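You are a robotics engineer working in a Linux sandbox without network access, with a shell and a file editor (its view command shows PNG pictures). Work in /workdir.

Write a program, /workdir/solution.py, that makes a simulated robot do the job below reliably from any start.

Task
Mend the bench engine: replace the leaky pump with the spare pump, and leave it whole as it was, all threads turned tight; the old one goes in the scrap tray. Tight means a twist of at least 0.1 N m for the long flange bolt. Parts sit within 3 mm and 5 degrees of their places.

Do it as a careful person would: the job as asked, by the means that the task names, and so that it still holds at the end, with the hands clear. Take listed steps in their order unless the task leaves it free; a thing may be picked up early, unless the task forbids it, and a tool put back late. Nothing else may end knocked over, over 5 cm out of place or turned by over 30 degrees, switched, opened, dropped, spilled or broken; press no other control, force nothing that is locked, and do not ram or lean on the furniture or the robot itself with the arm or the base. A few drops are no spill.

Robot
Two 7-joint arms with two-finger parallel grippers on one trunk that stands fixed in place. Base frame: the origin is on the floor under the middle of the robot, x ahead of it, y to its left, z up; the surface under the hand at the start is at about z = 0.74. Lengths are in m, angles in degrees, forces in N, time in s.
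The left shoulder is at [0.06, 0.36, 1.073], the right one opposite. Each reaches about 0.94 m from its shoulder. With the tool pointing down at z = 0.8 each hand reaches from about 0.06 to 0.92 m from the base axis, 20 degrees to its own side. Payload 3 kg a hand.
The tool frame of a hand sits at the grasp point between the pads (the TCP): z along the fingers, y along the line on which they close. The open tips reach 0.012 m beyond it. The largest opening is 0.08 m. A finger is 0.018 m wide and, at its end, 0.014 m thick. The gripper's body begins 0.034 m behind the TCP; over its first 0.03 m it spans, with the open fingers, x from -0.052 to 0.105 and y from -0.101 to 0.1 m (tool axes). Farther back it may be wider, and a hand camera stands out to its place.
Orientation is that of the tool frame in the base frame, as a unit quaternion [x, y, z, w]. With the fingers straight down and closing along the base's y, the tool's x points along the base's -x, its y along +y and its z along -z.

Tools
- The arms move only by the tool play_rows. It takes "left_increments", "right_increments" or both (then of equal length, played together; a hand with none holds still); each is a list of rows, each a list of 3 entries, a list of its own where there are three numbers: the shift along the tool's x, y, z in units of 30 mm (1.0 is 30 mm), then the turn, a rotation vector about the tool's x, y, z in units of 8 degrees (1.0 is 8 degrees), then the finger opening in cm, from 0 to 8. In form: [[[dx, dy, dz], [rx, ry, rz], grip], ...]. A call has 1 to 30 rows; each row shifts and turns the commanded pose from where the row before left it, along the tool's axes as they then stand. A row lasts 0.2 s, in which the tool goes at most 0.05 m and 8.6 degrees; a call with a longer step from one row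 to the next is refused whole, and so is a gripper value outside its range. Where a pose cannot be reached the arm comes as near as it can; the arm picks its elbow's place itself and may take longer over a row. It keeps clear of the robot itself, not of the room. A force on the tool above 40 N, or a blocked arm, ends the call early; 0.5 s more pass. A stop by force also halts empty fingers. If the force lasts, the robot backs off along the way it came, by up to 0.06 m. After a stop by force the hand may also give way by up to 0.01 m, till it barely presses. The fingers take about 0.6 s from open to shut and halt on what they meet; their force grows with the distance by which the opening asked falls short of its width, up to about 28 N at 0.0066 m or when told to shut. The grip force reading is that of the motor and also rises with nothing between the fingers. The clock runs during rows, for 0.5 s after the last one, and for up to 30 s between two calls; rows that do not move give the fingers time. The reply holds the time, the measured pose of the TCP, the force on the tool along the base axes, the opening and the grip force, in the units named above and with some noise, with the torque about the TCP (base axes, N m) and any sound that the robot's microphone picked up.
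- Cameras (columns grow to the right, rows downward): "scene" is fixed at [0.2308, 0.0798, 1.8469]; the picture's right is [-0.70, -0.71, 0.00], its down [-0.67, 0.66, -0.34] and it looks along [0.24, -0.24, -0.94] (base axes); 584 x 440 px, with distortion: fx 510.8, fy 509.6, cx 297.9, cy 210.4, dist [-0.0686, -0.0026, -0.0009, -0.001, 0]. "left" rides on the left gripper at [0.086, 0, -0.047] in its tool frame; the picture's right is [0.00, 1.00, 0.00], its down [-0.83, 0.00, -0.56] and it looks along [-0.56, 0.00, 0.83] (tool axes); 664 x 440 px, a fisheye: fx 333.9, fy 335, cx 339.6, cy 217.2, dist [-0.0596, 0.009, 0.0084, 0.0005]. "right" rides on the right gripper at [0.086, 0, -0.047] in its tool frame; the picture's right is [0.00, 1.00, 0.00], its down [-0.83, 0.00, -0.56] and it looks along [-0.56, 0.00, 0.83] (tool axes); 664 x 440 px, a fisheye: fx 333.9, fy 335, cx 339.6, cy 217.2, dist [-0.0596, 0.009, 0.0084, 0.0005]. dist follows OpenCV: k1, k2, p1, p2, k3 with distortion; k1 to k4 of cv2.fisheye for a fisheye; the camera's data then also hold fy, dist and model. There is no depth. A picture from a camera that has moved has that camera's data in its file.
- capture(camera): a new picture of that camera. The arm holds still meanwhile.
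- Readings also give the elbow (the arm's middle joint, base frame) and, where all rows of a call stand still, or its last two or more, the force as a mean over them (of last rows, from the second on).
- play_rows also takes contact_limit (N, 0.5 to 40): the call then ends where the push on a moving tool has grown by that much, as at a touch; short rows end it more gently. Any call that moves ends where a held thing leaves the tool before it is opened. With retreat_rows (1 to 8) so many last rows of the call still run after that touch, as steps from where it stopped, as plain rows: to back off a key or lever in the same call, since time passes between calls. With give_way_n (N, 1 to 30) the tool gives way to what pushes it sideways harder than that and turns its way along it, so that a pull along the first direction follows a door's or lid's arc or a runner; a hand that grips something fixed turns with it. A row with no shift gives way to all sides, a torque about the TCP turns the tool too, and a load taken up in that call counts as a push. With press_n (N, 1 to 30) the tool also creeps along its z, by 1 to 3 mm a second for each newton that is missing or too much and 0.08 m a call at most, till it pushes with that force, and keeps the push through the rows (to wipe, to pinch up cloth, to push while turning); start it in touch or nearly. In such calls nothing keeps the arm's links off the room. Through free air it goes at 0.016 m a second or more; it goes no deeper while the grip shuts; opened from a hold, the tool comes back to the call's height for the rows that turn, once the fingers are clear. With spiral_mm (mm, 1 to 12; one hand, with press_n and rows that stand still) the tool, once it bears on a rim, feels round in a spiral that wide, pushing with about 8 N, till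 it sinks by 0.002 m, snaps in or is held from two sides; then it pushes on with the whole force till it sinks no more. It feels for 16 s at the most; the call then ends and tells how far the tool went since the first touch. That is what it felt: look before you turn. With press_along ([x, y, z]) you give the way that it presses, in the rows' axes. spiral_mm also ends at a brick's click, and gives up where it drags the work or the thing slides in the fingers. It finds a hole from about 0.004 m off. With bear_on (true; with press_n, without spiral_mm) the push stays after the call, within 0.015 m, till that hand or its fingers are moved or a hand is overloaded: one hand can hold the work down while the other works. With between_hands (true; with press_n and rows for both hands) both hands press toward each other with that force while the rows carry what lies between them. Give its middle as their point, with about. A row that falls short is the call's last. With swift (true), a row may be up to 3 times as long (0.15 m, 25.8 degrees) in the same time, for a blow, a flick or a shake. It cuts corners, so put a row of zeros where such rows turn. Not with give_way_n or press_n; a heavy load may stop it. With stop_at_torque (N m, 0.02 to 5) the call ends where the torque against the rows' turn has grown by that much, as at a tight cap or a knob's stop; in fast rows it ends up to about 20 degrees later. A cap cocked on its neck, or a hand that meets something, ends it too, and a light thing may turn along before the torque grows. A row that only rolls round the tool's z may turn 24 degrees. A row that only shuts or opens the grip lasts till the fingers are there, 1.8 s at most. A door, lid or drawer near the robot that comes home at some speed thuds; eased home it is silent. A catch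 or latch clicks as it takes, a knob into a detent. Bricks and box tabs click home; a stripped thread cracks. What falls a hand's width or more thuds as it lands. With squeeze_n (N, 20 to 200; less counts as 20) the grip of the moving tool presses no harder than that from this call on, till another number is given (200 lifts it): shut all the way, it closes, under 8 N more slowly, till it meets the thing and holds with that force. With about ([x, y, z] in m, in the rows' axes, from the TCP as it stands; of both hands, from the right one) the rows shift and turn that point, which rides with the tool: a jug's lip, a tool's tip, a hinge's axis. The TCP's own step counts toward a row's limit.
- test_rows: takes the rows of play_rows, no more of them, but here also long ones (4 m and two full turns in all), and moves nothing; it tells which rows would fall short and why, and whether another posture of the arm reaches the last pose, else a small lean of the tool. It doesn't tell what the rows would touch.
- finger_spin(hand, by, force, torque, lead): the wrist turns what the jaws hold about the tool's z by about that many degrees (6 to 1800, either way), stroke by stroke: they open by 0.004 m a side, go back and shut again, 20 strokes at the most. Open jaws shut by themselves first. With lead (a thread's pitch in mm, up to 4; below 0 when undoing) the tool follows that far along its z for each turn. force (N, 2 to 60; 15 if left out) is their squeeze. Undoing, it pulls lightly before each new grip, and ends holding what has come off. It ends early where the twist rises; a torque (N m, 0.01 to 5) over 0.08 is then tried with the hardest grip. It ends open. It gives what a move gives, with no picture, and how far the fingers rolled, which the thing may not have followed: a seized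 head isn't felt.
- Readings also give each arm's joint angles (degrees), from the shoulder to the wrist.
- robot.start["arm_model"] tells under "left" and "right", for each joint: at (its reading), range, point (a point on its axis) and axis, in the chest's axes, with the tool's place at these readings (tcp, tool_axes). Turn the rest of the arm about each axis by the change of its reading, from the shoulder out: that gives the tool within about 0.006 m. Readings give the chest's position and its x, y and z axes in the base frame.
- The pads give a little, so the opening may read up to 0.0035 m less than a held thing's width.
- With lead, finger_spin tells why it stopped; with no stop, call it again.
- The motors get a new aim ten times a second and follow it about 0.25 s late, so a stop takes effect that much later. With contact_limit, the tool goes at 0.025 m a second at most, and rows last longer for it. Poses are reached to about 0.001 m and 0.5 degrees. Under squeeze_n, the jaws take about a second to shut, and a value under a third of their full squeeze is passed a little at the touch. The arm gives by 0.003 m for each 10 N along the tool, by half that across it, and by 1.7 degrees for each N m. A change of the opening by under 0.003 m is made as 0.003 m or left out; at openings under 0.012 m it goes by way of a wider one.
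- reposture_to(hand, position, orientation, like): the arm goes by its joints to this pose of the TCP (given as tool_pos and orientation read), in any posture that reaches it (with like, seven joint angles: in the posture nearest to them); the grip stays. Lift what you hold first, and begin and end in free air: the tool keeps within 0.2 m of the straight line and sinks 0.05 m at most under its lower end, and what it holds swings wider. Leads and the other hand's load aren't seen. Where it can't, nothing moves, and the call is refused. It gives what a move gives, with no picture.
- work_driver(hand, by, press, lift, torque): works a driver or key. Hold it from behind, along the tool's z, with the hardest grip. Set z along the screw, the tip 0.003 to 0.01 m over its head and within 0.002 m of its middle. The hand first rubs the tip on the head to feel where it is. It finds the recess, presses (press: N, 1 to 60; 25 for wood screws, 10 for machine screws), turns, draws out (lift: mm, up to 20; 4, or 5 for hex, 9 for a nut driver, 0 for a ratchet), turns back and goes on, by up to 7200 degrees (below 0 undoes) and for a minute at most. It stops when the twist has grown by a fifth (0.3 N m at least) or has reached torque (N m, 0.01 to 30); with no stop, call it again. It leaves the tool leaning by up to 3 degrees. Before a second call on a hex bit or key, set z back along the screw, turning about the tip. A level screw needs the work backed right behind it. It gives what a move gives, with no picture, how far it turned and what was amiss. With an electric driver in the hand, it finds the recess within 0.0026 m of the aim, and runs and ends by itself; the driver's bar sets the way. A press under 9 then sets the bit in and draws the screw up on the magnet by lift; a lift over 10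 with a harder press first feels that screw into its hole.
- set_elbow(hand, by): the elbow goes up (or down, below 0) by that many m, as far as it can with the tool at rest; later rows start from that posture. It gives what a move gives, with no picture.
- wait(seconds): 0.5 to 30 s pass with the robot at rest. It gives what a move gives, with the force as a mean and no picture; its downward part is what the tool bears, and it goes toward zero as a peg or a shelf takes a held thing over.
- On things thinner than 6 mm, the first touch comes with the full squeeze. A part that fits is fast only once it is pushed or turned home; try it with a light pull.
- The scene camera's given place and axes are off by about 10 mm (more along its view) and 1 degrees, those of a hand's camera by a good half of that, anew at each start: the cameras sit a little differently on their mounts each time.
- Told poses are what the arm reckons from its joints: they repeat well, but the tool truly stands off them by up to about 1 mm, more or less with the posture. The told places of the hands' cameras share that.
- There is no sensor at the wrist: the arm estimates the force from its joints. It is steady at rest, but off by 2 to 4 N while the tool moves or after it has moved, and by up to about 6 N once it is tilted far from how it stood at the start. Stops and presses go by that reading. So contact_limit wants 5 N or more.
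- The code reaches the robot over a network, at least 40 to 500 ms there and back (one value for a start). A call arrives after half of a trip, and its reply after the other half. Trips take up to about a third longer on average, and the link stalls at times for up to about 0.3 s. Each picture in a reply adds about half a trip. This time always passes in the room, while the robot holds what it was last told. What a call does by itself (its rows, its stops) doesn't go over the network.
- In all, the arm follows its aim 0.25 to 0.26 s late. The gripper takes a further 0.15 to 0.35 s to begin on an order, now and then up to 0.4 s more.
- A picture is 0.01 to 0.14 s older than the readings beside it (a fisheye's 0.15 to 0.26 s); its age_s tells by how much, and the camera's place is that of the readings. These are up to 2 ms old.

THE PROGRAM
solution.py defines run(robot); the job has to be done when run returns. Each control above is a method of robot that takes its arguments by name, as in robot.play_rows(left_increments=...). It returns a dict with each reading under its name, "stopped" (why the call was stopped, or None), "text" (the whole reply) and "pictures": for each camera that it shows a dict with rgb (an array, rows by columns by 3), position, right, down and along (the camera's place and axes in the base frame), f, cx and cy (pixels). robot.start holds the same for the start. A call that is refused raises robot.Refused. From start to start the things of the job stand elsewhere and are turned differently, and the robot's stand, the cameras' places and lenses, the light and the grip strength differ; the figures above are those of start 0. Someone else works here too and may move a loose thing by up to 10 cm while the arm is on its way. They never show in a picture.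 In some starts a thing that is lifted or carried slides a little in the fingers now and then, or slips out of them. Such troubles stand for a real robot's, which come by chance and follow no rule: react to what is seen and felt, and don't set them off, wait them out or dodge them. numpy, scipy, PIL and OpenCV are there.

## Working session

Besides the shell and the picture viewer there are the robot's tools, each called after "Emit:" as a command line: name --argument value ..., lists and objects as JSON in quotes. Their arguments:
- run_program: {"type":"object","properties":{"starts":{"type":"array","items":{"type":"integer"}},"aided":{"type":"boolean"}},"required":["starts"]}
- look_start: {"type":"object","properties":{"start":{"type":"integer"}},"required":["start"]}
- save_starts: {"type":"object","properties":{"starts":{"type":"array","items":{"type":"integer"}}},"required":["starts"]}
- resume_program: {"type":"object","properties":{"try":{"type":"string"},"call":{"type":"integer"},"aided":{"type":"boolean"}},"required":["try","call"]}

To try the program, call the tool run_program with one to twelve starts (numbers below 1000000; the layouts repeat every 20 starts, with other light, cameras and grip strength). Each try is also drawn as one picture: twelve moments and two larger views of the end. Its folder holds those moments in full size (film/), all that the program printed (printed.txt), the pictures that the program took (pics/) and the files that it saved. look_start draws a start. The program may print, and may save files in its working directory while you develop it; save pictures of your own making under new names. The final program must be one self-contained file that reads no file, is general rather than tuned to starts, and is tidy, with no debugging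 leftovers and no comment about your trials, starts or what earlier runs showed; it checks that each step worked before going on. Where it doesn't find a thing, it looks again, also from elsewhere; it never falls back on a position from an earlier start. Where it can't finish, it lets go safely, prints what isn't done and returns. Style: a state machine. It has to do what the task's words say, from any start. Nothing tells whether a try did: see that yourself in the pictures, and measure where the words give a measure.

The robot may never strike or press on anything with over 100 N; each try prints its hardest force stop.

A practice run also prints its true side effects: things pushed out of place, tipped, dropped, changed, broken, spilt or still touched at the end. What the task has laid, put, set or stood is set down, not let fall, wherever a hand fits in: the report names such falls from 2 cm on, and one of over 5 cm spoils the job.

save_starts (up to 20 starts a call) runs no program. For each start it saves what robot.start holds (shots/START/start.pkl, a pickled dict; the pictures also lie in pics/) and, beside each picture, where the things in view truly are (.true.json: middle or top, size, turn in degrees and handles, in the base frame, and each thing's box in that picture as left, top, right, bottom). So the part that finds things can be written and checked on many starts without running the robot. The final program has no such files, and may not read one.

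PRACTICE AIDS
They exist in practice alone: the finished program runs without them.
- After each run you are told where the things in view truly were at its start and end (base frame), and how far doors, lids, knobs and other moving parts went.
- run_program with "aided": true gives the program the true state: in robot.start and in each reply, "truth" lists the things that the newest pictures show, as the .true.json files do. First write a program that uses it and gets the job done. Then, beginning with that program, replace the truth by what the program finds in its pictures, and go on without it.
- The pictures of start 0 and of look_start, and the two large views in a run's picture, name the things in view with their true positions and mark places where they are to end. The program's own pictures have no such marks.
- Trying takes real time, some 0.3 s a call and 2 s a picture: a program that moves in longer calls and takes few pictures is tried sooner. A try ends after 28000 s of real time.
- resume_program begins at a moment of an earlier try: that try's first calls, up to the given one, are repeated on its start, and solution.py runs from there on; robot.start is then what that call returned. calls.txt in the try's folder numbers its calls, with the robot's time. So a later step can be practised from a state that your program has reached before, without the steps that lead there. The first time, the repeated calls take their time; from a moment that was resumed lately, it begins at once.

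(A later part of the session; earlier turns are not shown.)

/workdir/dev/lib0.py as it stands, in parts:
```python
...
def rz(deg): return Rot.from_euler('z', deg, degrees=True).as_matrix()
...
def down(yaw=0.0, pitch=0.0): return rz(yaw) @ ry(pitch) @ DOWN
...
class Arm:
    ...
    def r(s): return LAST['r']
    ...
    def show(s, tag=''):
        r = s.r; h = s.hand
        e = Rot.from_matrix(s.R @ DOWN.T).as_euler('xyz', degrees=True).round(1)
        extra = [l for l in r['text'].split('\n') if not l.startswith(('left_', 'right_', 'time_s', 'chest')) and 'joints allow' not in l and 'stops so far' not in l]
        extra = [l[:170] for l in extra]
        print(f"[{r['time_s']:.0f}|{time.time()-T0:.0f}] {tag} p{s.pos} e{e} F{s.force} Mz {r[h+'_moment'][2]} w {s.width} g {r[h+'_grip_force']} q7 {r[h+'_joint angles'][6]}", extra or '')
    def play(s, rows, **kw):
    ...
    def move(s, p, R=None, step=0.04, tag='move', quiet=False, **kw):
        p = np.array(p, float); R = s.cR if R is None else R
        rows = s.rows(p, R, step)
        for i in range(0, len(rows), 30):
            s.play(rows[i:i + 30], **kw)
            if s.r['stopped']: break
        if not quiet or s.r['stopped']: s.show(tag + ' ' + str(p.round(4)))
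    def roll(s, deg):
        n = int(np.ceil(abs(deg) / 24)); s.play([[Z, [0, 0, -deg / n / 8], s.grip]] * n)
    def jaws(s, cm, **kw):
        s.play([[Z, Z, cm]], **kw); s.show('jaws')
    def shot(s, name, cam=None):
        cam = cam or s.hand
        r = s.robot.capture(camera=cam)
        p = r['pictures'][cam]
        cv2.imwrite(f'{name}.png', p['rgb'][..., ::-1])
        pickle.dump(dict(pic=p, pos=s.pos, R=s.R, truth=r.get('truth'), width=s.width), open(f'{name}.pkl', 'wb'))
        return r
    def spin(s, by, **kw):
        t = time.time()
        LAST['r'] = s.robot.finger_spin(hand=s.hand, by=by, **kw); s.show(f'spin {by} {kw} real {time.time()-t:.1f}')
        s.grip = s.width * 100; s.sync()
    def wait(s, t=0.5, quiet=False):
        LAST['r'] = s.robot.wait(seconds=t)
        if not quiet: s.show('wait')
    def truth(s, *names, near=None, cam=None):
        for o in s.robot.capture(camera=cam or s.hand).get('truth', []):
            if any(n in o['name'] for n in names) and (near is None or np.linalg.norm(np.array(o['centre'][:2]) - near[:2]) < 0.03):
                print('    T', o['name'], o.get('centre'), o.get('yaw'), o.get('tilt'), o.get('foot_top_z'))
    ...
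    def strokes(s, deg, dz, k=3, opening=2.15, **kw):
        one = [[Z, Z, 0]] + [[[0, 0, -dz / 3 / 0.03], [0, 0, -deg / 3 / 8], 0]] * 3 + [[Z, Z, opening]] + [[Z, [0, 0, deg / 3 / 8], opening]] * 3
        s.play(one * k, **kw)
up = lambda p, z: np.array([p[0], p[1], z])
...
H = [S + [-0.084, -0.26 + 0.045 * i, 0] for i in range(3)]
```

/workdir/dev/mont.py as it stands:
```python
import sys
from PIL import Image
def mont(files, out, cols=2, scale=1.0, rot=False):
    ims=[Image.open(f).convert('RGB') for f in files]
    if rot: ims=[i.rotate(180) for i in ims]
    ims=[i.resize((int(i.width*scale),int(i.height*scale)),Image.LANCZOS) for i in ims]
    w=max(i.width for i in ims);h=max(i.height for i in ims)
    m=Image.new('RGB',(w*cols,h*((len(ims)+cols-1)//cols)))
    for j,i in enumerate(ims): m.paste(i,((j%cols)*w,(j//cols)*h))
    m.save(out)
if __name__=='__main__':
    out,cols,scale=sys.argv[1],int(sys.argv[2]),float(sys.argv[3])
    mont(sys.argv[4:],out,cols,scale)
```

View /tmp/m.png

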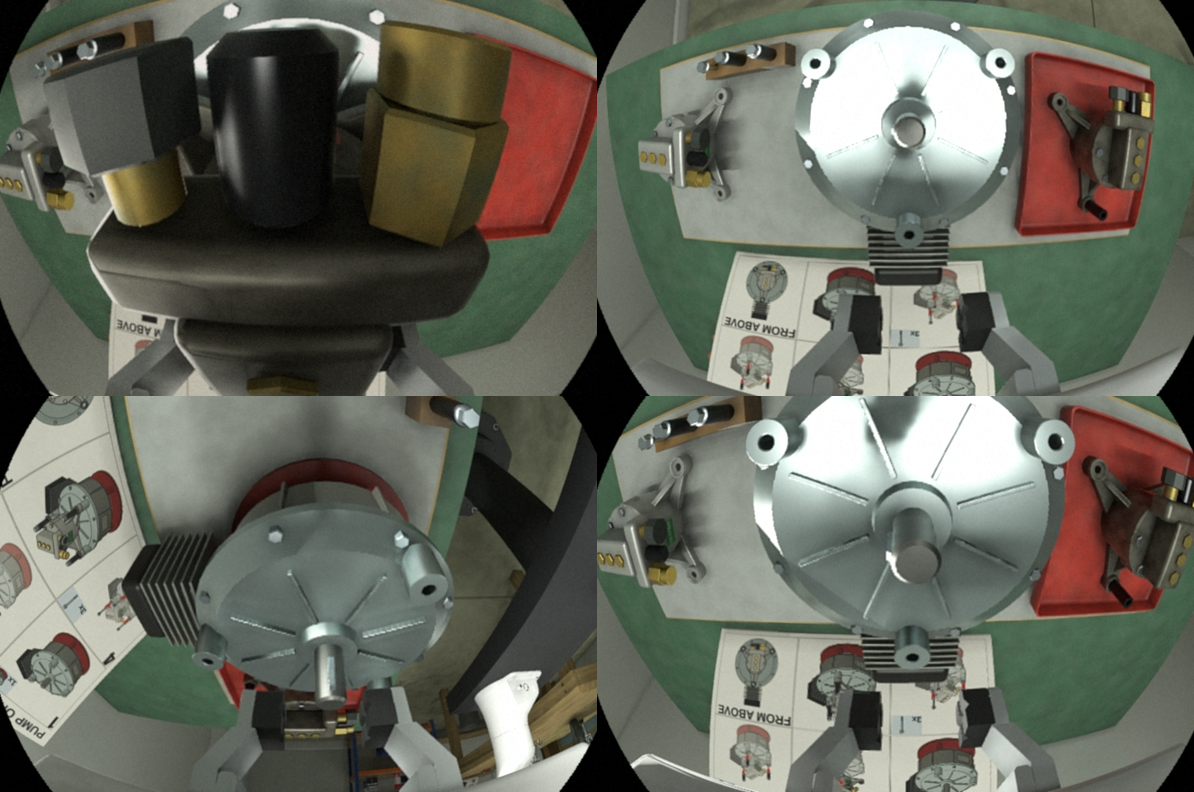

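```bash
cd /workdir/dev; cat > e8.py <<'EOF'
def run(robot):
    R = Arm(robot, 'right'); L = Arm(robot, 'left')
    a = np.radians(261.2); u = np.array([np.cos(a), np.sin(a), 0]); P = np.array([0.586, -0.455, 0]) - 0.016 * u
    R.grip = 6.4
    R.move(up(P, 0.93), down(81.2), quiet=True); R.shot('g0')
    R.move(up(P, 0.847), step=0.004, contact_limit=6); R.jaws(0); R.shot('g1')
    R.move(up(P, 0.87), step=0.005); R.truth('spare'); R.shot('g2')
    R.move(up(P, 1.06), step=0.02, quiet=True); R.move(up(S, 1.06), down(180), step=0.02); R.truth('spare'); R.shot('g3')
    for d in ((0.003, 0), (0, 0.002), (0.001, 0)):
        Q = S + [d[0], d[1], 0]
        R.move(up(Q, 1.045), down(180), quiet=True); R.wait(); R.truth('spare')
        R.move(up(Q, 0.999), step=0.002, contact_limit=12); R.truth('spare', 'bench')
        if d[0] != 0.001: R.move(up(Q, 1.045), step=0.005, quiet=True)
    R.shot('g4')
    R.jaws(6.4); R.move(up(S, 1.1), quiet=True); R.truth('spare', 'bench')
    R.move([0.66, -0.11, 1.14], down(0, 25), quiet=True); R.wait(quiet=True); R.shot('g5')
    for n, p, yaw in (('g6', A, 180), ('g7', C, 90), ('g8', B, 90)):
        Rr = down(yaw, 20)
        R.move(up(p, 1.10) - Rr @ [0.086, 0, -0.047], Rr, quiet=True); R.wait(quiet=True); R.shot(n)
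EOF
cat lib0.py e8.py > ../solution.py
```

```text
(no output)
```

Emit:
resume_program --try "009_start0" --call 173 --aided true

```text
start 0: the program ran to its end; ended at 732 s after 45 calls; force stops 1, the hardest at 40 N; side effects: swap pump is still touched; picture: runs/010_start0/film.png
truly, at the start (base frame, m): spare pump middle [0.586, -0.455, 0.808], turned 171.0 degrees; spacer middle [0.514, -0.035, 0.945], turned -90.0 degrees; spacer middle [0.514, -0.185, 0.945], turned -90.0 degrees; spacer middle [0.664, -0.11, 0.945], turned -90.0 degrees; long flange bolt middle [0.514, -0.035, 0.939], turned -90.0 degrees; long flange bolt middle [0.514, -0.185, 0.939], turned -90.0 degrees; long flange bolt middle [0.664, -0.11, 0.939], turned -90.0 degrees; leaky pump middle [0.58, -0.11, 0.963], turned -90.0 degrees; swap scrap top [0.605, 0.175, 0.756], turned -90.0 degrees; scrap tray middle [0.605, 0.175, 0.767], turned -90.0 degrees; bench engine middle [0.61, -0.11, 0.846], turned -90.0 degrees
truly, at the end (base frame, m): spare pump middle [0.58, -0.111, 0.963], turned -96.0 degrees; spacer middle [0.479, -0.325, 0.814], turned -90.0 degrees; spacer middle [0.48, -0.28, 0.814], turned -90.0 degrees; spacer middle [0.69, 0.175, 0.794], turned -90.0 degrees; long flange bolt middle [0.479, -0.325, 0.808], turned -126.0 degrees; long flange bolt middle [0.479, -0.28, 0.808], turned -60.0 degrees; long flange bolt middle [0.481, -0.369, 0.792], turned 128.0 degrees; leaky pump middle [0.606, 0.175, 0.812], turned -90.0 degrees; swap scrap top [0.605, 0.175, 0.756], turned -90.0 degrees; bench engine middle [0.61, -0.11, 0.846], turned -90.0 degrees; engine board middle [0.605, -0.11, 0.766], turned -90.0 degrees; scrap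 tray middle [0.605, 0.175, 0.767], turned -90.0 degrees; pump change leaflet middle [0.886, -0.202, 0.873], turned -91.0 degrees
 -85.2 
    T spare pump [0.586, -0.455, 0.831] 171.0 0 [0.775, 0.887]
[676|129] move [ 0.564 -0.11   1.06 ] p[ 0.5646 -0.1105  1.0596] e[  0.   -0.1 179.7] F[  0.5   2.4 -18. ] Mz -0.06 w 0.0439 g 28.0 q7 -152.1 
    T spare pump [0.58, -0.111, 1.022] -90.0 0 [0.965, 1.078]
[679|135] wait p[ 0.568  -0.1103  1.0447] e[  0.   -0.1 179.7] F[  0.7  -0.3 -17.1] Mz -0.08 w 0.0439 g 28.7 q7 -151.6 
    T spare pump [0.584, -0.11, 1.007] -90.0 0 [0.95, 1.063]
[684|145] move [ 0.567 -0.11   0.999] p[ 0.5669 -0.1097  1.0106] e[ -0.    0.2 179.7] F[ -1.    1.7 -18.4] Mz 0.03 w 0.0439 g 27.6 q7 -150.5 ["stopped in row 21 (right hand): the force on the tool changed by as much as was asked; the commanded pose now lies on the row's line, as far along as the tool got"]
    T spare pump [0.581, -0.11, 0.972] -90.0 2 [0.912, 1.031]
    T bench engine [0.61, -0.11, 0.846] -90.0 0 [0.752, 0.941]
[690|154] wait p[ 0.565  -0.1086  1.0453] e[   0.     0.  -179.9] F[  0.8   1.3 -17.2] Mz -0.08 w 0.0439 g 28.2 q7 -151.9 
    T spare pump [0.579, -0.108, 1.006] -90.0 2 [0.946, 1.066]
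[696|166] move [ 0.564 -0.108  0.999] p[ 0.5644 -0.1088  1.0027] e[   0.3   -0.  -179.9] F[ -3.1  -4.  -11. ] Mz 0.07 w 0.0439 g 28.0 q7 -150.3 
    T spare pump [0.58, -0.109, 0.963] -90.0 0 [0.906, 1.02]
    T bench engine [0.61, -0.11, 0.846] -90.0 0 [0.752, 0.941]
[701|175] wait p[ 0.5659 -0.1104  1.0444] e[  -0.    -0.2 -179.9] F[ -0.8   1.6 -18.2] Mz -0.11 w 0.0439 g 28.3 q7 -152.2 
    T spare pump [0.582, -0.11, 1.005] -90.0 0 [0.949, 1.062]
[708|188] move [ 0.565 -0.11   0.999] p[ 0.5644 -0.1097  1.0025] e[  0.    0.2 180. ] F[ -0.3   1.6 -18.8] Mz -0.08 w 0.0439 g 28.3 q7 -150.6 ["stopped in row 24 (right hand): the force on the tool changed by as much as was asked; the commanded pose now lies on the row's line, as far along as the tool got"]
    T spare pump [0.58, -0.11, 0.963] -90.0 0 [0.907, 1.019]
    T bench engine [0.61, -0.11, 0.846] -90.0 0 [0.752, 0.941]
[710|195] jaws p[ 0.5655 -0.1104  1.0032] e[  -0.3   -0.1 -180. ] F[ 1.   0.8 -0.8] Mz 0.01 w 0.0639 g 0.0 q7 -151.2 
    T spare pump [0.58, -0.11, 0.963] -90.0 0 [0.907, 1.019]
    T bench engine [0.61, -0.11, 0.846] -90.0 0 [0.752, 0.941]
[730|225] move [0.514  0.0297 1.0264] p[ 0.5149 -0.1118  1.0326] e[-1.9 20.2 88.3] F[0.5 2.3 2.6] Mz 0.03 w 0.0639 g 0.0 q7 -14.0 ['stopped in row 2 (right hand): the force on the tool passed its limit at 40 N (the readings are from after the stop); the commanded pose is now the measured one']
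```

```bash
cd /workdir/runs/010_start0; head -10 printed.txt | cut -c1-150; tail -2 calls.txt; python3 ../../dev/mont.py /tmp/m.png 2 0.9 g3.png g4.png g6.png g8.png
```

```text
[663|112] move [ 0.5884 -0.4392  0.847 ] p[ 0.5884 -0.4396  0.8458] e[-0.2  0.5 81.1] F[ 0.   1.7 -0.7] Mz -0.12 w 0.0644 g 0.0 q7 -84.4 
[665|114] jaws p[ 0.588  -0.4396  0.8459] e[ 0.   0.4 81. ] F[-1.7 -0.4  1.2] Mz -0.04 w 0.0439 g 27.4 q7 -84.3 
[667|119] move [ 0.5884 -0.4392  0.87  ] p[ 0.5886 -0.4393  0.8688] e[-0.   0.3 81.1] F[ -0.4   0.4 -18.9] Mz -0.14 w 0.0439 g 28.2 q7 -85.2 
    T spare pump [0.586, -0.455, 0.831] 171.0 0 [0.775, 0.887]
[676|129] move [ 0.564 -0.11   1.06 ] p[ 0.5646 -0.1105  1.0596] e[  0.   -0.1 179.7] F[  0.5   2.4 -18. ] Mz -0.06 w 0.0439 g 28.0 q7 -152.1 
    T spare pump [0.58, -0.111, 1.022] -90.0 0 [0.965, 1.078]
[679|135] wait p[ 0.568  -0.1103  1.0447] e[  0.   -0.1 179.7] F[  0.7  -0.3 -17.1] Mz -0.08 w 0.0439 g 28.7 q7 -151.6 
    T spare pump [0.584, -0.11, 1.007] -90.0 0 [0.95, 1.063]
[684|145] move [ 0.567 -0.11   0.999] p[ 0.5669 -0.1097  1.0106] e[ -0.    0.2 179.7] F[ -1.    1.7 -18.4] Mz 0.03 w 0.0439 g 27.6 q7 -150.5 ["stopped
    T spare pump [0.581, -0.11, 0.972] -90.0 2 [0.912, 1.031]
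217 731.6 s wait
218 732.0 s capture
```

View /tmp/m.png

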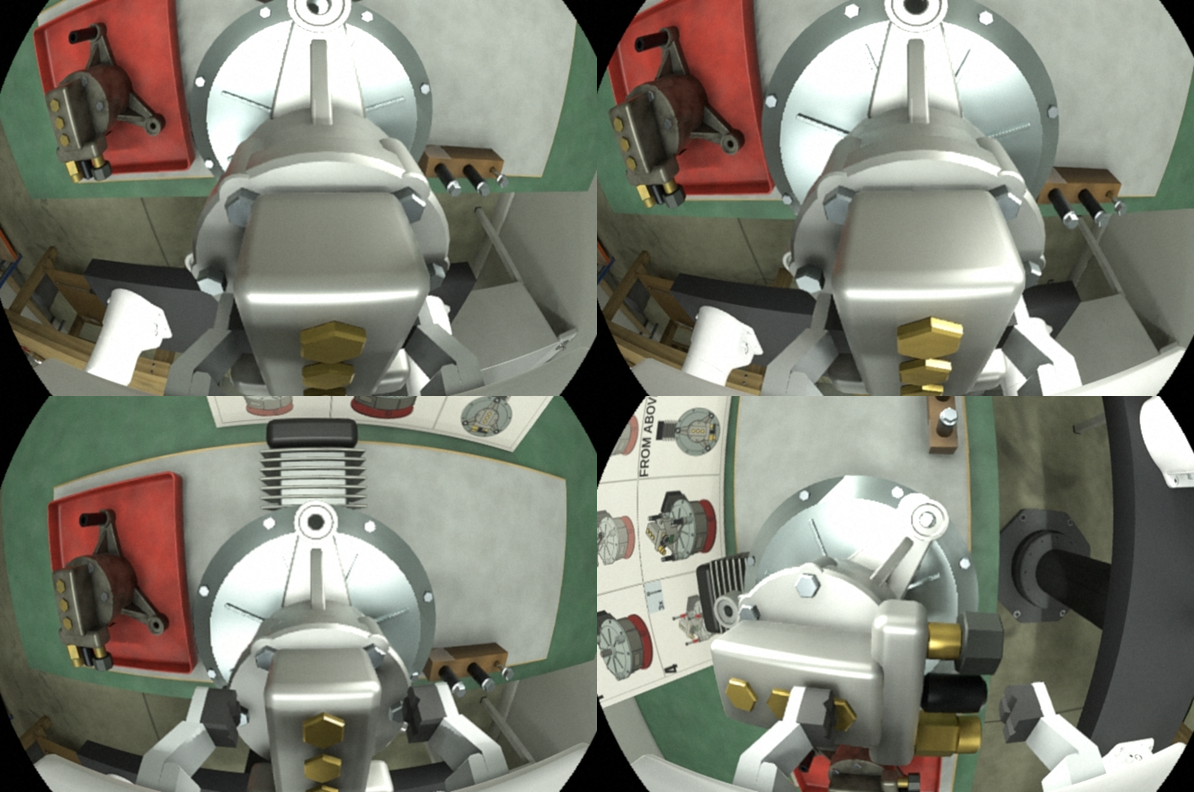

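```bash
cd /workdir/dev; tail -12 ../runs/010_start0/calls.txt | tr '\n' ';'; cat > e9.py <<'EOF'
def run(robot):
    R = Arm(robot, 'right'); L = Arm(robot, 'left')
    R.grip = 2.8
    R.move(R.pos + [0, 0, 0.03], quiet=True)
    h, P = H[2], C
    R.move(up(h, 1.08), down(90), quiet=True); R.move(up(h, 0.87), quiet=True)
    R.move(up(h, 0.8395), step=0.004, contact_limit=6); R.jaws(0)
    R.move(up(h, 0.88), step=0.01, quiet=True);  R.move(up(h, 1.03), quiet=True); R.move(up(P, 1.03), down(90)); R.move(up(P, 1.002)); R.truth('bolt', 'spacer', near=P); R.shot('h0')
    R.move(up(P, 0.968), step=0.002, contact_limit=6); R.truth('bolt', 'spacer', near=P); R.shot('h1')
    R.jaws(2.8); R.truth('bolt', 'spacer', near=P)
    R.move(up(P, 0.9915), down(90), quiet=True); R.move(up(P, 0.9915), down(120), quiet=True); R.jaws(2.15)
    for i in range(14):
        R.strokes(-60, 0, stop_at_torque=0.25) if i > 9 else R.strokes(-60, 0)
        R.show('in'); R.truth('bolt', near=P)
        if R.r['stopped']: break
        if i == 3: R.move(up(P, 0.987), down(120), quiet=True)
    R.shot('h2')
EOF
cat lib0.py e9.py > ../solution.py
```

```text
207 716.8 s play_rows;208 718.1 s wait;209 718.4 s capture;210 722.3 s play_rows;211 723.6 s wait;212 724.0 s capture;213 727.5 s play_rows;214 728.8 s wait;215 729.1 s capture;216 730.3 s play_rows;217 731.6 s wait;218 732.0 s capture;
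```

Emit:
resume_program --try "010_start0" --call 212 --aided true

```text
start 0: the program ran to its end; ended at 852 s after 43 calls; force stops 0; side effects: none; picture: runs/011_start0/film.png
truly, at the start (base frame, m): spare pump middle [0.586, -0.455, 0.808], turned 171.0 degrees; spacer middle [0.514, -0.035, 0.945], turned -90.0 degrees; spacer middle [0.514, -0.185, 0.945], turned -90.0 degrees; spacer middle [0.664, -0.11, 0.945], turned -90.0 degrees; long flange bolt middle [0.514, -0.035, 0.939], turned -90.0 degrees; long flange bolt middle [0.514, -0.185, 0.939], turned -90.0 degrees; long flange bolt middle [0.664, -0.11, 0.939], turned -90.0 degrees; leaky pump middle [0.58, -0.11, 0.963], turned -90.0 degrees; swap scrap top [0.605, 0.175, 0.756], turned -90.0 degrees; scrap tray middle [0.605, 0.175, 0.767], turned -90.0 degrees; bench engine middle [0.61, -0.11, 0.846], turned -90.0 degrees
truly, at the end (base frame, m): spare pump middle [0.58, -0.11, 0.963], turned -90.0 degrees; spacer middle [0.479, -0.325, 0.814], turned -90.0 degrees; spacer middle [0.514, -0.184, 0.945], turned -90.0 degrees; spacer middle [0.69, 0.175, 0.794], turned -90.0 degrees; long flange bolt middle [0.479, -0.325, 0.808], turned -126.0 degrees; long flange bolt middle [0.514, -0.185, 0.939], turned -168.0 degrees; long flange bolt middle [0.481, -0.369, 0.792], turned 128.0 degrees; leaky pump middle [0.606, 0.175, 0.812], turned -90.0 degrees; bench engine middle [0.61, -0.11, 0.846], turned -90.0 degrees; engine board middle [0.605, -0.11, 0.766], turned -90.0 degrees; pump change leaflet middle [0.886, -0.202, 0.873], turned -91.0 degrees; scrap tray middle [0.605, 0.175, 0.767], turned -90.0 degrees
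.514, -0.185, 0.946] -59.0 0 [0.906, 0.986]
[749|129] jaws p[ 0.5143 -0.1853  0.9713] e[ 0.1  0.2 90.3] F[-1.3  0.2 -0.4] Mz -0.01 w 0.0283 g 0.1 q7 -23.0 
    T spacer [0.514, -0.184, 0.945] -90.0 0 [0.923, 0.968]
    T long flange bolt [0.514, -0.185, 0.946] -59.0 0 [0.906, 0.986]
[754|133] jaws p[ 0.5144 -0.1849  0.9912] e[ -0.4  -0.1 120. ] F[ 0.1 -0.4  1. ] Mz -0.01 w 0.0214 g 0.0 q7 -52.4 
[763|145] in p[ 0.5142 -0.1847  0.9913] e[ -0.4   0.  120.2] F[ 1.1  1.5 -1.1] Mz -0.14 w 0.0219 g 0.0 q7 -52.2 
    T long flange bolt [0.514, -0.185, 0.945] 119.0 0 [0.906, 0.985]
[772|158] in p[ 0.5142 -0.1852  0.9917] e[ -0.1  -0.2 120.2] F[ 1.1  2.2 -0.6] Mz -0.12 w 0.0219 g 0.1 q7 -52.2 
    T long flange bolt [0.514, -0.185, 0.945] -61.0 0 [0.905, 0.984]
[780|172] in p[ 0.5149 -0.1847  0.9914] e[  0.   -0.3 120.4] F[ 0.4  0.5 -1. ] Mz -0.09 w 0.0219 g 0.1 q7 -52.5 
    T long flange bolt [0.514, -0.185, 0.944] 120.0 0 [0.904, 0.984]
[789|186] in p[ 0.5143 -0.1847  0.9915] e[ -0.1  -0.2 120.2] F[-0.2  2.   0.5] Mz -0.08 w 0.0219 g 0.1 q7 -52.0 
    T long flange bolt [0.514, -0.185, 0.943] -61.0 0 [0.904, 0.983]
[800|202] in p[ 0.5135 -0.1845  0.9868] e[ -0.   -0.2 120.1] F[ 2.4 -0.3 -0.8] Mz -0.07 w 0.0223 g 0.1 q7 -51.9 
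    T long flange bolt [0.514, -0.185, 0.943] 119.0 0 [0.903, 0.982]
[809|217] in p[ 0.5132 -0.1851  0.987 ] e[  0.2  -0.1 119.9] F[-0.1  0.6 -0.1] Mz -0.08 w 0.0223 g 0.0 q7 -51.6 
    T long flange bolt [0.514, -0.185, 0.942] -60.0 0 [0.902, 0.982]
[818|231] in p[ 0.5135 -0.1852  0.9871] e[  0.2  -0.3 119.9] F[ 1.2  1.4 -0.2] Mz 0.06 w 0.0223 g 0.0 q7 -51.6 
    T long flange bolt [0.514, -0.185, 0.941] 119.0 0 [0.901, 0.981]
[827|246] in p[ 0.5139 -0.1854  0.9872] e[  0.1  -0.2 119.7] F[ 0.   1.  -0.5] Mz -0.06 w 0.0219 g 0.0 q7 -51.5 
    T long flange bolt [0.514, -0.185, 0.94] -61.0 0 [0.901, 0.98]
[836|262] in p[ 0.514  -0.1855  0.987 ] e[  0.1  -0.4 120. ] F[ 0.8  0.3 -0.9] Mz -0.09 w 0.0219 g 0.0 q7 -51.6 
    T long flange bolt [0.514, -0.185, 0.94] 120.0 0 [0.9, 0.979]
[846|278] in p[ 0.5139 -0.1853  0.9873] e[  0.   -0.3 120.3] F[0.5 1.4 0.3] Mz -0.06 w 0.0219 g 0.0 q7 -51.8 
    T long flange bolt [0.514, -0.185, 0.939] -61.0 0 [0.899, 0.979]
[851|287] in p[ 0.5141 -0.1843  0.9867] e[ 0.1 -0.1 65.1] F[0.5 1.2 0.2] Mz -0.05 w 0.0219 g 0.0 q7 1.8 ['stopped in row 13 (right hand): the torque grew by the amount asked; the commanded pose is now the measured one']
    T long flange bolt [0.514, -0.185, 0.939] -168.0 0 [0.899, 0.978]
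```

```bash
cd /workdir/runs/011_start0; head -24 printed.txt | cut -c1-130; tail -2 calls.txt
```

```text
[734|102] move [ 0.48   -0.28    0.8395] p[ 0.4807 -0.281   0.8407] e[ 0.1  0.2 90.3] F[ 0.2  2.2 -0.2] Mz -0.16 w 0.0281 g 0.0 q7
[736|104] jaws p[ 0.4804 -0.2808  0.8398] e[ 0.1  0.2 90.3] F[ 1.   1.4 -0.3] Mz -0.11 w 0.0175 g 28.4 q7 -27.8 
[740|110] move [ 0.514 -0.185  1.03 ] p[ 0.5145 -0.1844  1.0295] e[ 0.1  0.2 90.3] F[ 0.5  0.3 -2.4] Mz 0.01 w 0.0175 g 28.1 q7 -2
[742|112] move [ 0.514 -0.185  1.002] p[ 0.5145 -0.1848  1.0019] e[ 0.1  0.2 90.3] F[ 1.3  1.5 -1.6] Mz -0.09 w 0.0175 g 27.9 q7 -
    T spacer [0.514, -0.184, 0.977] -90.0 1 [0.954, 1.0]
    T long flange bolt [0.514, -0.184, 0.97] -60.0 1 [0.93, 1.01]
[747|123] move [ 0.514 -0.185  0.968] p[ 0.5143 -0.1853  0.9713] e[ 0.1  0.2 90.3] F[-1.4  0.2 -0.3] Mz 0.0 w 0.0175 g 28.1 q7 -23
    T spacer [0.514, -0.184, 0.946] -90.0 1 [0.923, 0.968]
    T long flange bolt [0.514, -0.185, 0.946] -59.0 0 [0.906, 0.986]
[749|129] jaws p[ 0.5143 -0.1853  0.9713] e[ 0.1  0.2 90.3] F[-1.3  0.2 -0.4] Mz -0.01 w 0.0283 g 0.1 q7 -23.0 
    T spacer [0.514, -0.184, 0.945] -90.0 0 [0.923, 0.968]
    T long flange bolt [0.514, -0.185, 0.946] -59.0 0 [0.906, 0.986]
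[754|133] jaws p[ 0.5144 -0.1849  0.9912] e[ -0.4  -0.1 120. ] F[ 0.1 -0.4  1. ] Mz -0.01 w 0.0214 g 0.0 q7 -52.4 
[763|145] in p[ 0.5142 -0.1847  0.9913] e[ -0.4   0.  120.2] F[ 1.1  1.5 -1.1] Mz -0.14 w 0.0219 g 0.0 q7 -52.2 
    T long flange bolt [0.514, -0.185, 0.945] 119.0 0 [0.906, 0.985]
[772|158] in p[ 0.5142 -0.1852  0.9917] e[ -0.1  -0.2 120.2] F[ 1.1  2.2 -0.6] Mz -0.12 w 0.0219 g 0.1 q7 -52.2 
    T long flange bolt [0.514, -0.185, 0.945] -61.0 0 [0.905, 0.984]
[780|172] in p[ 0.5149 -0.1847  0.9914] e[  0.   -0.3 120.4] F[ 0.4  0.5 -1. ] Mz -0.09 w 0.0219 g 0.1 q7 -52.5 
    T long flange bolt [0.514, -0.185, 0.944] 120.0 0 [0.904, 0.984]
[789|186] in p[ 0.5143 -0.1847  0.9915] e[ -0.1  -0.2 120.2] F[-0.2  2.   0.5] Mz -0.08 w 0.0219 g 0.1 q7 -52.0 
    T long flange bolt [0.514, -0.185, 0.943] -61.0 0 [0.904, 0.983]
[800|202] in p[ 0.5135 -0.1845  0.9868] e[ -0.   -0.2 120.1] F[ 2.4 -0.3 -0.8] Mz -0.07 w 0.0223 g 0.1 q7 -51.9 
    T long flange bolt [0.514, -0.185, 0.943] 119.0 0 [0.903, 0.982]
[809|217] in p[ 0.5132 -0.1851  0.987 ] e[  0.2  -0.1 119.9] F[-0.1  0.6 -0.1] Mz -0.08 w 0.0223 g 0.0 q7 -51.6 
254 851.1 s capture
255 851.5 s capture
```

```bash
cd /workdir/dev; cat > e10.py <<'EOF'
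def run(robot):
    R = Arm(robot, 'right'); L = Arm(robot, 'left')
    P = C
    R.grip = 2.2
    R.roll(60); R.wait(); R.jaws(0); R.wait()
    for i in range(6):
        R.play([[Z, [0, 0, 4 / 8], 0]] + [[Z, Z, 0]] * 2); R.show('creep')
    R.truth('bolt', near=P)
    R.jaws(2.2); R.move(up(P, 0.987), down(125))
    R.spin(60, lead=1.25, torque=0.2, force=30); R.truth('bolt', near=P)
    R.move(up(P, 0.987), down(125))
    R.strokes(-60, 0, k=2); R.show('over'); R.truth('bolt', near=P)
    R.jaws(0); R.wait(); R.move(R.cp + [0, 0, 0.004], step=0.001); R.wait(); R.truth('bolt', 'spare')
EOF
cat lib0.py e10.py > ../solution.py
cat > e11.py <<'EOF'
def place(R, h, P, off):
    R.grip = 2.8
    R.move(up(h, 1.08), down(90), quiet=True); R.move(up(h, 0.87), quiet=True)
    R.move(up(h, 0.8395), step=0.004, contact_limit=6, quiet=True); R.jaws(0)
    R.move(up(h, 0.88), step=0.01, quiet=True);  R.move(up(h, 1.09), quiet=True); R.move(up(P + off, 1.09), down(90), quiet=True); R.move(up(P + off, 1.002), quiet=True); R.truth('bolt', 'spacer', near=P)
    R.move(up(P + off, 0.968), step=0.002, contact_limit=6); R.truth('bolt', 'spacer', near=P)
def run(robot):
    R = Arm(robot, 'right'); L = Arm(robot, 'left')
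    R.grip = 6.4
    R.move(R.pos + [0, 0, 0.03], quiet=True)
    R.move(up(S, 1.08), down(180), quiet=True); R.move(up(S, 1.003), step=0.01, quiet=True); R.jaws(0)
    R.move(up(S, 1.006), down(181.0)); R.wait(); R.move(up(S, 1.002), down(181.0)); R.jaws(6.4); R.move(up(S, 1.09), quiet=True)
    Rr = down(180, 20); R.move(up(A, 1.11) - Rr @ [0.086, 0, -0.047], Rr, quiet=True); R.wait(quiet=True); R.shot('i0'); R.truth('spare')
    R.move(R.pos + [0, 0, 0.04], quiet=True)
    P = S + rz(1.0) @ (C - S)
    for k, off in enumerate(([0.002, 0, 0], [0, 0.002, 0], [0, 0, 0])):
        if k == 0: place(R, H[2], P, np.array(off))
        else:
            R.move(up(P, 1.002), quiet=True, step=0.01); R.move(up(P + off, 1.002), quiet=True); R.move(up(P + off, 0.968), step=0.002, contact_limit=6); R.truth('bolt', 'spacer', near=P)
        R.shot(f'i{k+1}')
    R.jaws(2.8); R.truth('bolt', 'spacer', 'spare', near=P)
    R.move(up(P, 0.9915), down(90), quiet=True); R.move(up(P, 0.9915), down(120), quiet=True); R.jaws(2.15)
    for i in range(3):
        R.strokes(-60, 0); R.show('in'); R.truth('bolt', near=P)
    R.truth('spare', 'spacer')
EOF
```

```text
(no output)
```

Emit:
resume_program --try "011_start0" --call 255 --aided true

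```text
start 0: the program ran to its end; ended at 893 s after 23 calls; force stops 0; side effects: swap bolt1 is still touched; picture: runs/012_start0/film.png
truly, at the start (base frame, m): spare pump middle [0.586, -0.455, 0.808], turned 171.0 degrees; spacer middle [0.514, -0.035, 0.945], turned -90.0 degrees; spacer middle [0.514, -0.185, 0.945], turned -90.0 degrees; spacer middle [0.664, -0.11, 0.945], turned -90.0 degrees; long flange bolt middle [0.514, -0.035, 0.939], turned -90.0 degrees; long flange bolt middle [0.514, -0.185, 0.939], turned -90.0 degrees; long flange bolt middle [0.664, -0.11, 0.939], turned -90.0 degrees; leaky pump middle [0.58, -0.11, 0.963], turned -90.0 degrees; swap scrap top [0.605, 0.175, 0.756], turned -90.0 degrees; scrap tray middle [0.605, 0.175, 0.767], turned -90.0 degrees; bench engine middle [0.61, -0.11, 0.846], turned -90.0 degrees
truly, at the end (base frame, m): spare pump middle [0.58, -0.11, 0.963], turned -90.0 degrees; spacer middle [0.479, -0.325, 0.814], turned -90.0 degrees; spacer middle [0.514, -0.184, 0.945], turned -91.0 degrees; spacer middle [0.69, 0.175, 0.794], turned -90.0 degrees; long flange bolt middle [0.479, -0.325, 0.808], turned -126.0 degrees; long flange bolt middle [0.514, -0.185, 0.939], turned -170.0 degrees; long flange bolt middle [0.481, -0.369, 0.792], turned 128.0 degrees; leaky pump middle [0.606, 0.175, 0.812], turned -90.0 degrees; bench engine middle [0.61, -0.11, 0.846], turned -90.0 degrees; engine board middle [0.605, -0.11, 0.766], turned -90.0 degrees; pump change leaflet middle [0.886, -0.202, 0.873], turned -91.0 degrees; scrap tray middle [0.605, 0.175, 0.767], turned -90.0 degrees
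q7 -56.6 
[857|223] wait p[ 0.5138 -0.1845  0.9873] e[  0.   -0.3 125.2] F[-1.7  1.2  0.2] Mz 0.07 w 0.0122 g 28.2 q7 -56.7 
[858|226] creep p[ 0.5139 -0.1843  0.9873] e[  0.   -0.3 121.4] F[ 0.3  1.5 -0.2] Mz -0.02 w 0.0124 g 28.1 q7 -52.9 
[860|229] creep p[ 0.5138 -0.1842  0.9873] e[  0.   -0.3 117.5] F[-2.   0.9 -1.7] Mz -0.14 w 0.0129 g 28.0 q7 -49.1 
[861|232] creep p[ 0.5139 -0.1841  0.9873] e[  0.   -0.3 113.3] F[-0.1  2.  -0.3] Mz -0.05 w 0.0131 g 28.2 q7 -45.1 
[863|236] creep p[ 0.514  -0.1842  0.9873] e[ -0.1  -0.3 109.4] F[ 2.3  0.1 -0.2] Mz -0.07 w 0.0131 g 27.7 q7 -41.1 
[864|239] creep p[ 0.5139 -0.1839  0.9873] e[  0.   -0.3 105.1] F[ 1.6  2.2 -0.7] Mz 0.02 w 0.0133 g 27.8 q7 -37.0 
[866|242] creep p[ 0.5139 -0.1842  0.9873] e[  0.   -0.4 101. ] F[-1.8  1.7 -1.2] Mz -0.08 w 0.0133 g 27.8 q7 -33.2 
    T long flange bolt [0.514, -0.185, 0.939] -169.0 0 [0.899, 0.978]
[868|248] jaws p[ 0.5139 -0.1842  0.9873] e[  0.   -0.4 101. ] F[ 0.5  0.2 -1.2] Mz -0.12 w 0.0223 g 0.1 q7 -33.2 
[870|249] move [ 0.514 -0.185  0.987] p[ 0.5141 -0.1846  0.9873] e[ -0.2  -0.1 125. ] F[0.1 1.  0.2] Mz 0.0 w 0.0223 g 0.1 q7 -56.5 
[877|262] spin 60 {'lead': 1.25, 'torque': 0.2, 'force': 30} real 13.0 p[ 0.514  -0.1846  0.9872] e[ 0.1  0.1 64.8] F[ 0.5  2.4 -2.8] Mz 0.01 w 0.0209 g 0.0 q7 -6.2 ['fingers rolled: 60.0', 'strokes: 1']
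    T long flange bolt [0.514, -0.185, 0.939] -170.0 0 [0.899, 0.978]
[880|266] move [ 0.514 -0.185  0.987] p[ 0.5138 -0.1846  0.9876] e[ -0.2  -0.1 125.1] F[-0.3  0.2  0.4] Mz -0.05 w 0.0209 g 0.1 q7 -62.3 
[886|273] over p[ 0.5136 -0.1848  0.987 ] e[ -0.2  -0.2 125.4] F[-0.3 -0.2 -0.3] Mz -0.01 w 0.0214 g 0.1 q7 -62.2 
    T long flange bolt [0.514, -0.185, 0.939] -170.0 0 [0.899, 0.978]
[888|276] jaws p[ 0.5139 -0.1845  0.987 ] e[ -0.1  -0.1 125.1] F[ 0.7  0.  -0.3] Mz 0.09 w 0.0122 g 28.3 q7 -62.0 
[889|280] wait p[ 0.5138 -0.1845  0.987 ] e[ -0.2  -0.1 125.1] F[ 1.   0.  -0.5] Mz 0.09 w 0.0122 g 27.8 q7 -62.0 
[891|284] move [ 0.514 -0.185  0.991] p[ 0.5139 -0.1845  0.9871] e[  0.   -0.3 125.1] F[ -0.2   0.3 -10. ] Mz 0.12 w 0.0122 g 28.0 q7 -62.1 
[892|288] wait p[ 0.5139 -0.1845  0.9871] e[ -0.   -0.2 125.2] F[ -0.8  -0.2 -10.6] Mz 0.13 w 0.0122 g 27.6 q7 -62.1 
    T spare pump [0.58, -0.11, 0.963] -90.0 0 [0.907, 1.019]
    T long flange bolt [0.479, -0.325, 0.808] -126.0 0 [0.768, 0.847]
    T long flange bolt [0.514, -0.185, 0.939] -170.0 0 [0.899, 0.978]
    T long flange bolt [0.481, -0.369, 0.792] 128.0 0 [0.752, 0.831]
```

```bash
cd /workdir/dev; head -5 ../runs/012_start0/printed.txt | cut -c1-130; cat lib0.py e11.py > ../solution.py
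```

```text
[854|218] wait p[ 0.5141 -0.1843  0.9873] e[  0.   -0.3 125.1] F[ 0.6  2.  -0.1] Mz 0.0 w 0.0219 g 0.1 q7 -56.5 
[856|220] jaws p[ 0.5138 -0.1845  0.9873] e[  0.1  -0.2 125.2] F[-1.3  1.2  0.1] Mz 0.06 w 0.0122 g 27.5 q7 -56.6 
[857|223] wait p[ 0.5138 -0.1845  0.9873] e[  0.   -0.3 125.2] F[-1.7  1.2  0.2] Mz 0.07 w 0.0122 g 28.2 q7 -56.7 
[858|226] creep p[ 0.5139 -0.1843  0.9873] e[  0.   -0.3 121.4] F[ 0.3  1.5 -0.2] Mz -0.02 w 0.0124 g 28.1 q7 -52.9 
[860|229] creep p[ 0.5138 -0.1842  0.9873] e[  0.   -0.3 117.5] F[-2.   0.9 -1.7] Mz -0.14 w 0.0129 g 28.0 q7 -49.1 
```

Emit:
resume_program --try "010_start0" --call 212 --aided true

```text
start 0: the program ran to its end; ended at 811 s after 48 calls; force stops 1, the hardest at 40 N; side effects: none; picture: runs/013_start0/film.png
truly, at the start (base frame, m): spare pump middle [0.586, -0.455, 0.808], turned 171.0 degrees; spacer middle [0.514, -0.035, 0.945], turned -90.0 degrees; spacer middle [0.514, -0.185, 0.945], turned -90.0 degrees; spacer middle [0.664, -0.11, 0.945], turned -90.0 degrees; long flange bolt middle [0.514, -0.035, 0.939], turned -90.0 degrees; long flange bolt middle [0.514, -0.185, 0.939], turned -90.0 degrees; long flange bolt middle [0.664, -0.11, 0.939], turned -90.0 degrees; leaky pump middle [0.58, -0.11, 0.963], turned -90.0 degrees; swap scrap top [0.605, 0.175, 0.756], turned -90.0 degrees; scrap tray middle [0.605, 0.175, 0.767], turned -90.0 degrees; bench engine middle [0.61, -0.11, 0.846], turned -90.0 degrees
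truly, at the end (base frame, m): spare pump middle [0.58, -0.109, 0.963], turned -89.0 degrees; spacer middle [0.479, -0.325, 0.814], turned -90.0 degrees; spacer middle [0.515, -0.185, 0.945], turned -117.0 degrees; spacer middle [0.69, 0.175, 0.794], turned -90.0 degrees; long flange bolt middle [0.479, -0.325, 0.808], turned -126.0 degrees; long flange bolt middle [0.515, -0.185, 0.944], turned 86.0 degrees; long flange bolt middle [0.481, -0.369, 0.792], turned 128.0 degrees; leaky pump middle [0.606, 0.175, 0.812], turned -90.0 degrees; bench engine middle [0.61, -0.11, 0.846], turned -90.0 degrees; engine board middle [0.605, -0.11, 0.766], turned -90.0 degrees; pump change leaflet middle [0.886, -0.202, 0.873], turned -91.0 degrees; scrap tray middle [0.605, 0.175, 0.767], turned -90.0 degrees
.968 ] p[ 0.5149 -0.1847  0.9832] e[ 0.2  0.3 90. ] F[-2.5 -2.5  0.1] Mz -0.1 w 0.0168 g 28.3 q7 -22.7 ["stopped in row 12 (right hand): the force on the tool changed by as much as was asked; the commanded pose now lies on the row's line, as far along as the tool got"]
    T spacer [0.515, -0.184, 0.953] -94.0 0 [0.93, 0.975]
    T long flange bolt [0.514, -0.185, 0.946] -76.0 0 [0.906, 0.986]
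[773|89] move [ 0.5153 -0.1859  1.002 ] p[ 0.5146 -0.1852  0.9903] e[ 0.5  0.2 90.2] F[ 0.4  0.4 -1.1] Mz -0.02 w 0.0122 g 28.1 q7 -23.1 ['stopped in row 2 (right hand): the force on the tool passed its limit at 40 N (the readings are from after the stop); the commanded pose is now the measured one']
[774|91] move [ 0.5153 -0.1859  1.002 ] p[ 0.5155 -0.1858  1.0027] e[ 0.5  0.2 90.2] F[ 0.4  1.  -1.3] Mz -0.14 w 0.0 g 21.9 q7 -23.6 ['stopped in row 1 (right hand): the held thing left the tool; the commanded pose is now the measured one']
[776|93] move [ 0.5153 -0.1859  0.968 ] p[ 0.5153 -0.1856  0.998 ] e[ 0.5  0.2 90.2] F[ 0.9 -0.1  1. ] Mz -0.11 w 0.0 g 21.9 q7 -23.6 ["stopped in row 5 (right hand): the force on the tool changed by as much as was asked; the commanded pose now lies on the row's line, as far along as the tool got"]
    T spacer [0.515, -0.185, 0.945] -117.0 0 [0.923, 0.968]
    T long flange bolt [0.515, -0.185, 0.946] -90.0 0 [0.906, 0.986]
[778|99] jaws p[ 0.5153 -0.1856  0.998 ] e[ 0.5  0.2 90.2] F[0.7 0.2 0.7] Mz -0.11 w 0.0281 g 0.2 q7 -23.6 
    T spacer [0.515, -0.185, 0.945] -117.0 0 [0.923, 0.968]
    T long flange bolt [0.515, -0.185, 0.946] -90.0 0 [0.906, 0.986]
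[783|103] jaws p[ 0.5158 -0.1863  0.9919] e[  0.    0.2 119.9] F[0.8 0.5 1.5] Mz -0.13 w 0.0221 g 0.0 q7 -52.2 
[792|116] in p[ 0.5158 -0.1857  0.992 ] e[ -0.1  -0.1 120.3] F[-0.4  1.4 -1. ] Mz -0.07 w 0.0216 g 0.0 q7 -52.5 
    T long flange bolt [0.515, -0.185, 0.945] 90.0 0 [0.906, 0.985]
[801|129] in p[ 0.5157 -0.1859  0.9919] e[  0.1  -0.1 120.3] F[ 0.7  0.6 -0.4] Mz -0.01 w 0.0216 g 0.0 q7 -52.5 
    T long flange bolt [0.515, -0.185, 0.945] -91.0 0 [0.905, 0.984]
[810|141] in p[ 0.5158 -0.1862  0.9917] e[  0.1  -0.1 120. ] F[-0.7  1.6 -2.1] Mz 0.02 w 0.0216 g 0.0 q7 -52.2 
    T long flange bolt [0.515, -0.185, 0.944] 86.0 0 [0.904, 0.984]
    T spare pump [0.58, -0.109, 0.963] -89.0 0 [0.907, 1.019]
    T spacer [0.479, -0.325, 0.814] -90.0 0 [0.792, 0.837]
    T spacer [0.515, -0.185, 0.945] -117.0 0 [0.923, 0.968]
    T spacer [0.69, 0.175, 0.794] -90.0 0 [0.772, 0.817]
```

```bash
cd /workdir/runs/013_start0; head -18 printed.txt | cut -c1-130; python3 - <<'EOF'
from PIL import Image
ims=[Image.open('i0.png').crop((290,30,410,150)).resize((400,400),Image.BICUBIC)]+[Image.open(f'i{k}.png').crop((230,170,490,430)).resize((400,400),Image.BICUBIC) for k in (1,2,3)]
m=Image.new('RGB',(1600,400))
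for i,a in enumerate(ims): m.paste(a,(400*i,0))
m.save('/tmp/m.png')
EOF
```

```text
[732|10] jaws p[ 0.5649 -0.11    1.0029] e[   0.1    0.1 -179.9] F[-1.8  0.9 -0.4] Mz 0.06 w 0.0439 g 27.7 q7 -109.9 
[733|14] move [ 0.564 -0.11   1.006] p[ 0.5649 -0.11    1.0029] e[   0.1    0.1 -179.9] F[-2.3  2.2 -9.2] Mz -0.2 w 0.0439 g 28.3 
[734|19] wait p[ 0.5649 -0.1101  1.003 ] e[   0.     0.  -179.4] F[ -2.4   0.4 -10. ] Mz -0.1 w 0.0439 g 28.1 q7 -110.4 
[735|23] move [ 0.564 -0.11   1.002] p[ 0.565 -0.11   1.003] e[   0.     0.  -178.9] F[-2.1  0.7 -6.2] Mz -0.45 w 0.0439 g 28.0 q7
[737|29] jaws p[ 0.5651 -0.11    1.0031] e[   0.     0.  -178.9] F[-1.3  0.1 -1.1] Mz -0.01 w 0.0639 g 0.0 q7 -111.0 
    T spare pump [0.58, -0.11, 0.963] -89.0 0 [0.907, 1.019]
[752|43] jaws p[ 0.4796 -0.2808  0.8397] e[ 0.1  0.2 90. ] F[ 0.7  2.2 -0.1] Mz 0.03 w 0.0173 g 27.9 q7 -27.4 
    T spacer [0.517, -0.184, 0.977] -90.0 0 [0.954, 0.999]
    T long flange bolt [0.517, -0.185, 0.97] -60.0 0 [0.93, 1.01]
[764|66] move [ 0.5173 -0.1859  0.968 ] p[ 0.5148 -0.1857  0.9705] e[ 0.1  0.2 90.1] F[-4.  -0.2  0.5] Mz -0.01 w 0.0175 g 27.8 q7
    T spacer [0.515, -0.185, 0.946] -90.0 0 [0.923, 0.968]
    T long flange bolt [0.514, -0.185, 0.946] -62.0 0 [0.906, 0.986]
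[771|82] move [ 0.5153 -0.1839  0.968 ] p[ 0.5149 -0.1847  0.9832] e[ 0.2  0.3 90. ] F[-2.5 -2.5  0.1] Mz -0.1 w 0.0168 g 28.3 q7 
    T spacer [0.515, -0.184, 0.953] -94.0 0 [0.93, 0.975]
    T long flange bolt [0.514, -0.185, 0.946] -76.0 0 [0.906, 0.986]
[773|89] move [ 0.5153 -0.1859  1.002 ] p[ 0.5146 -0.1852  0.9903] e[ 0.5  0.2 90.2] F[ 0.4  0.4 -1.1] Mz -0.02 w 0.0122 g 28.1 q7
[774|91] move [ 0.5153 -0.1859  1.002 ] p[ 0.5155 -0.1858  1.0027] e[ 0.5  0.2 90.2] F[ 0.4  1.  -1.3] Mz -0.14 w 0.0 g 21.9 q7 -2
[776|93] move [ 0.5153 -0.1859  0.968 ] p[ 0.5153 -0.1856  0.998 ] e[ 0.5  0.2 90.2] F[ 0.9 -0.1  1. ] Mz -0.11 w 0.0 g 21.9 q7 -2
```

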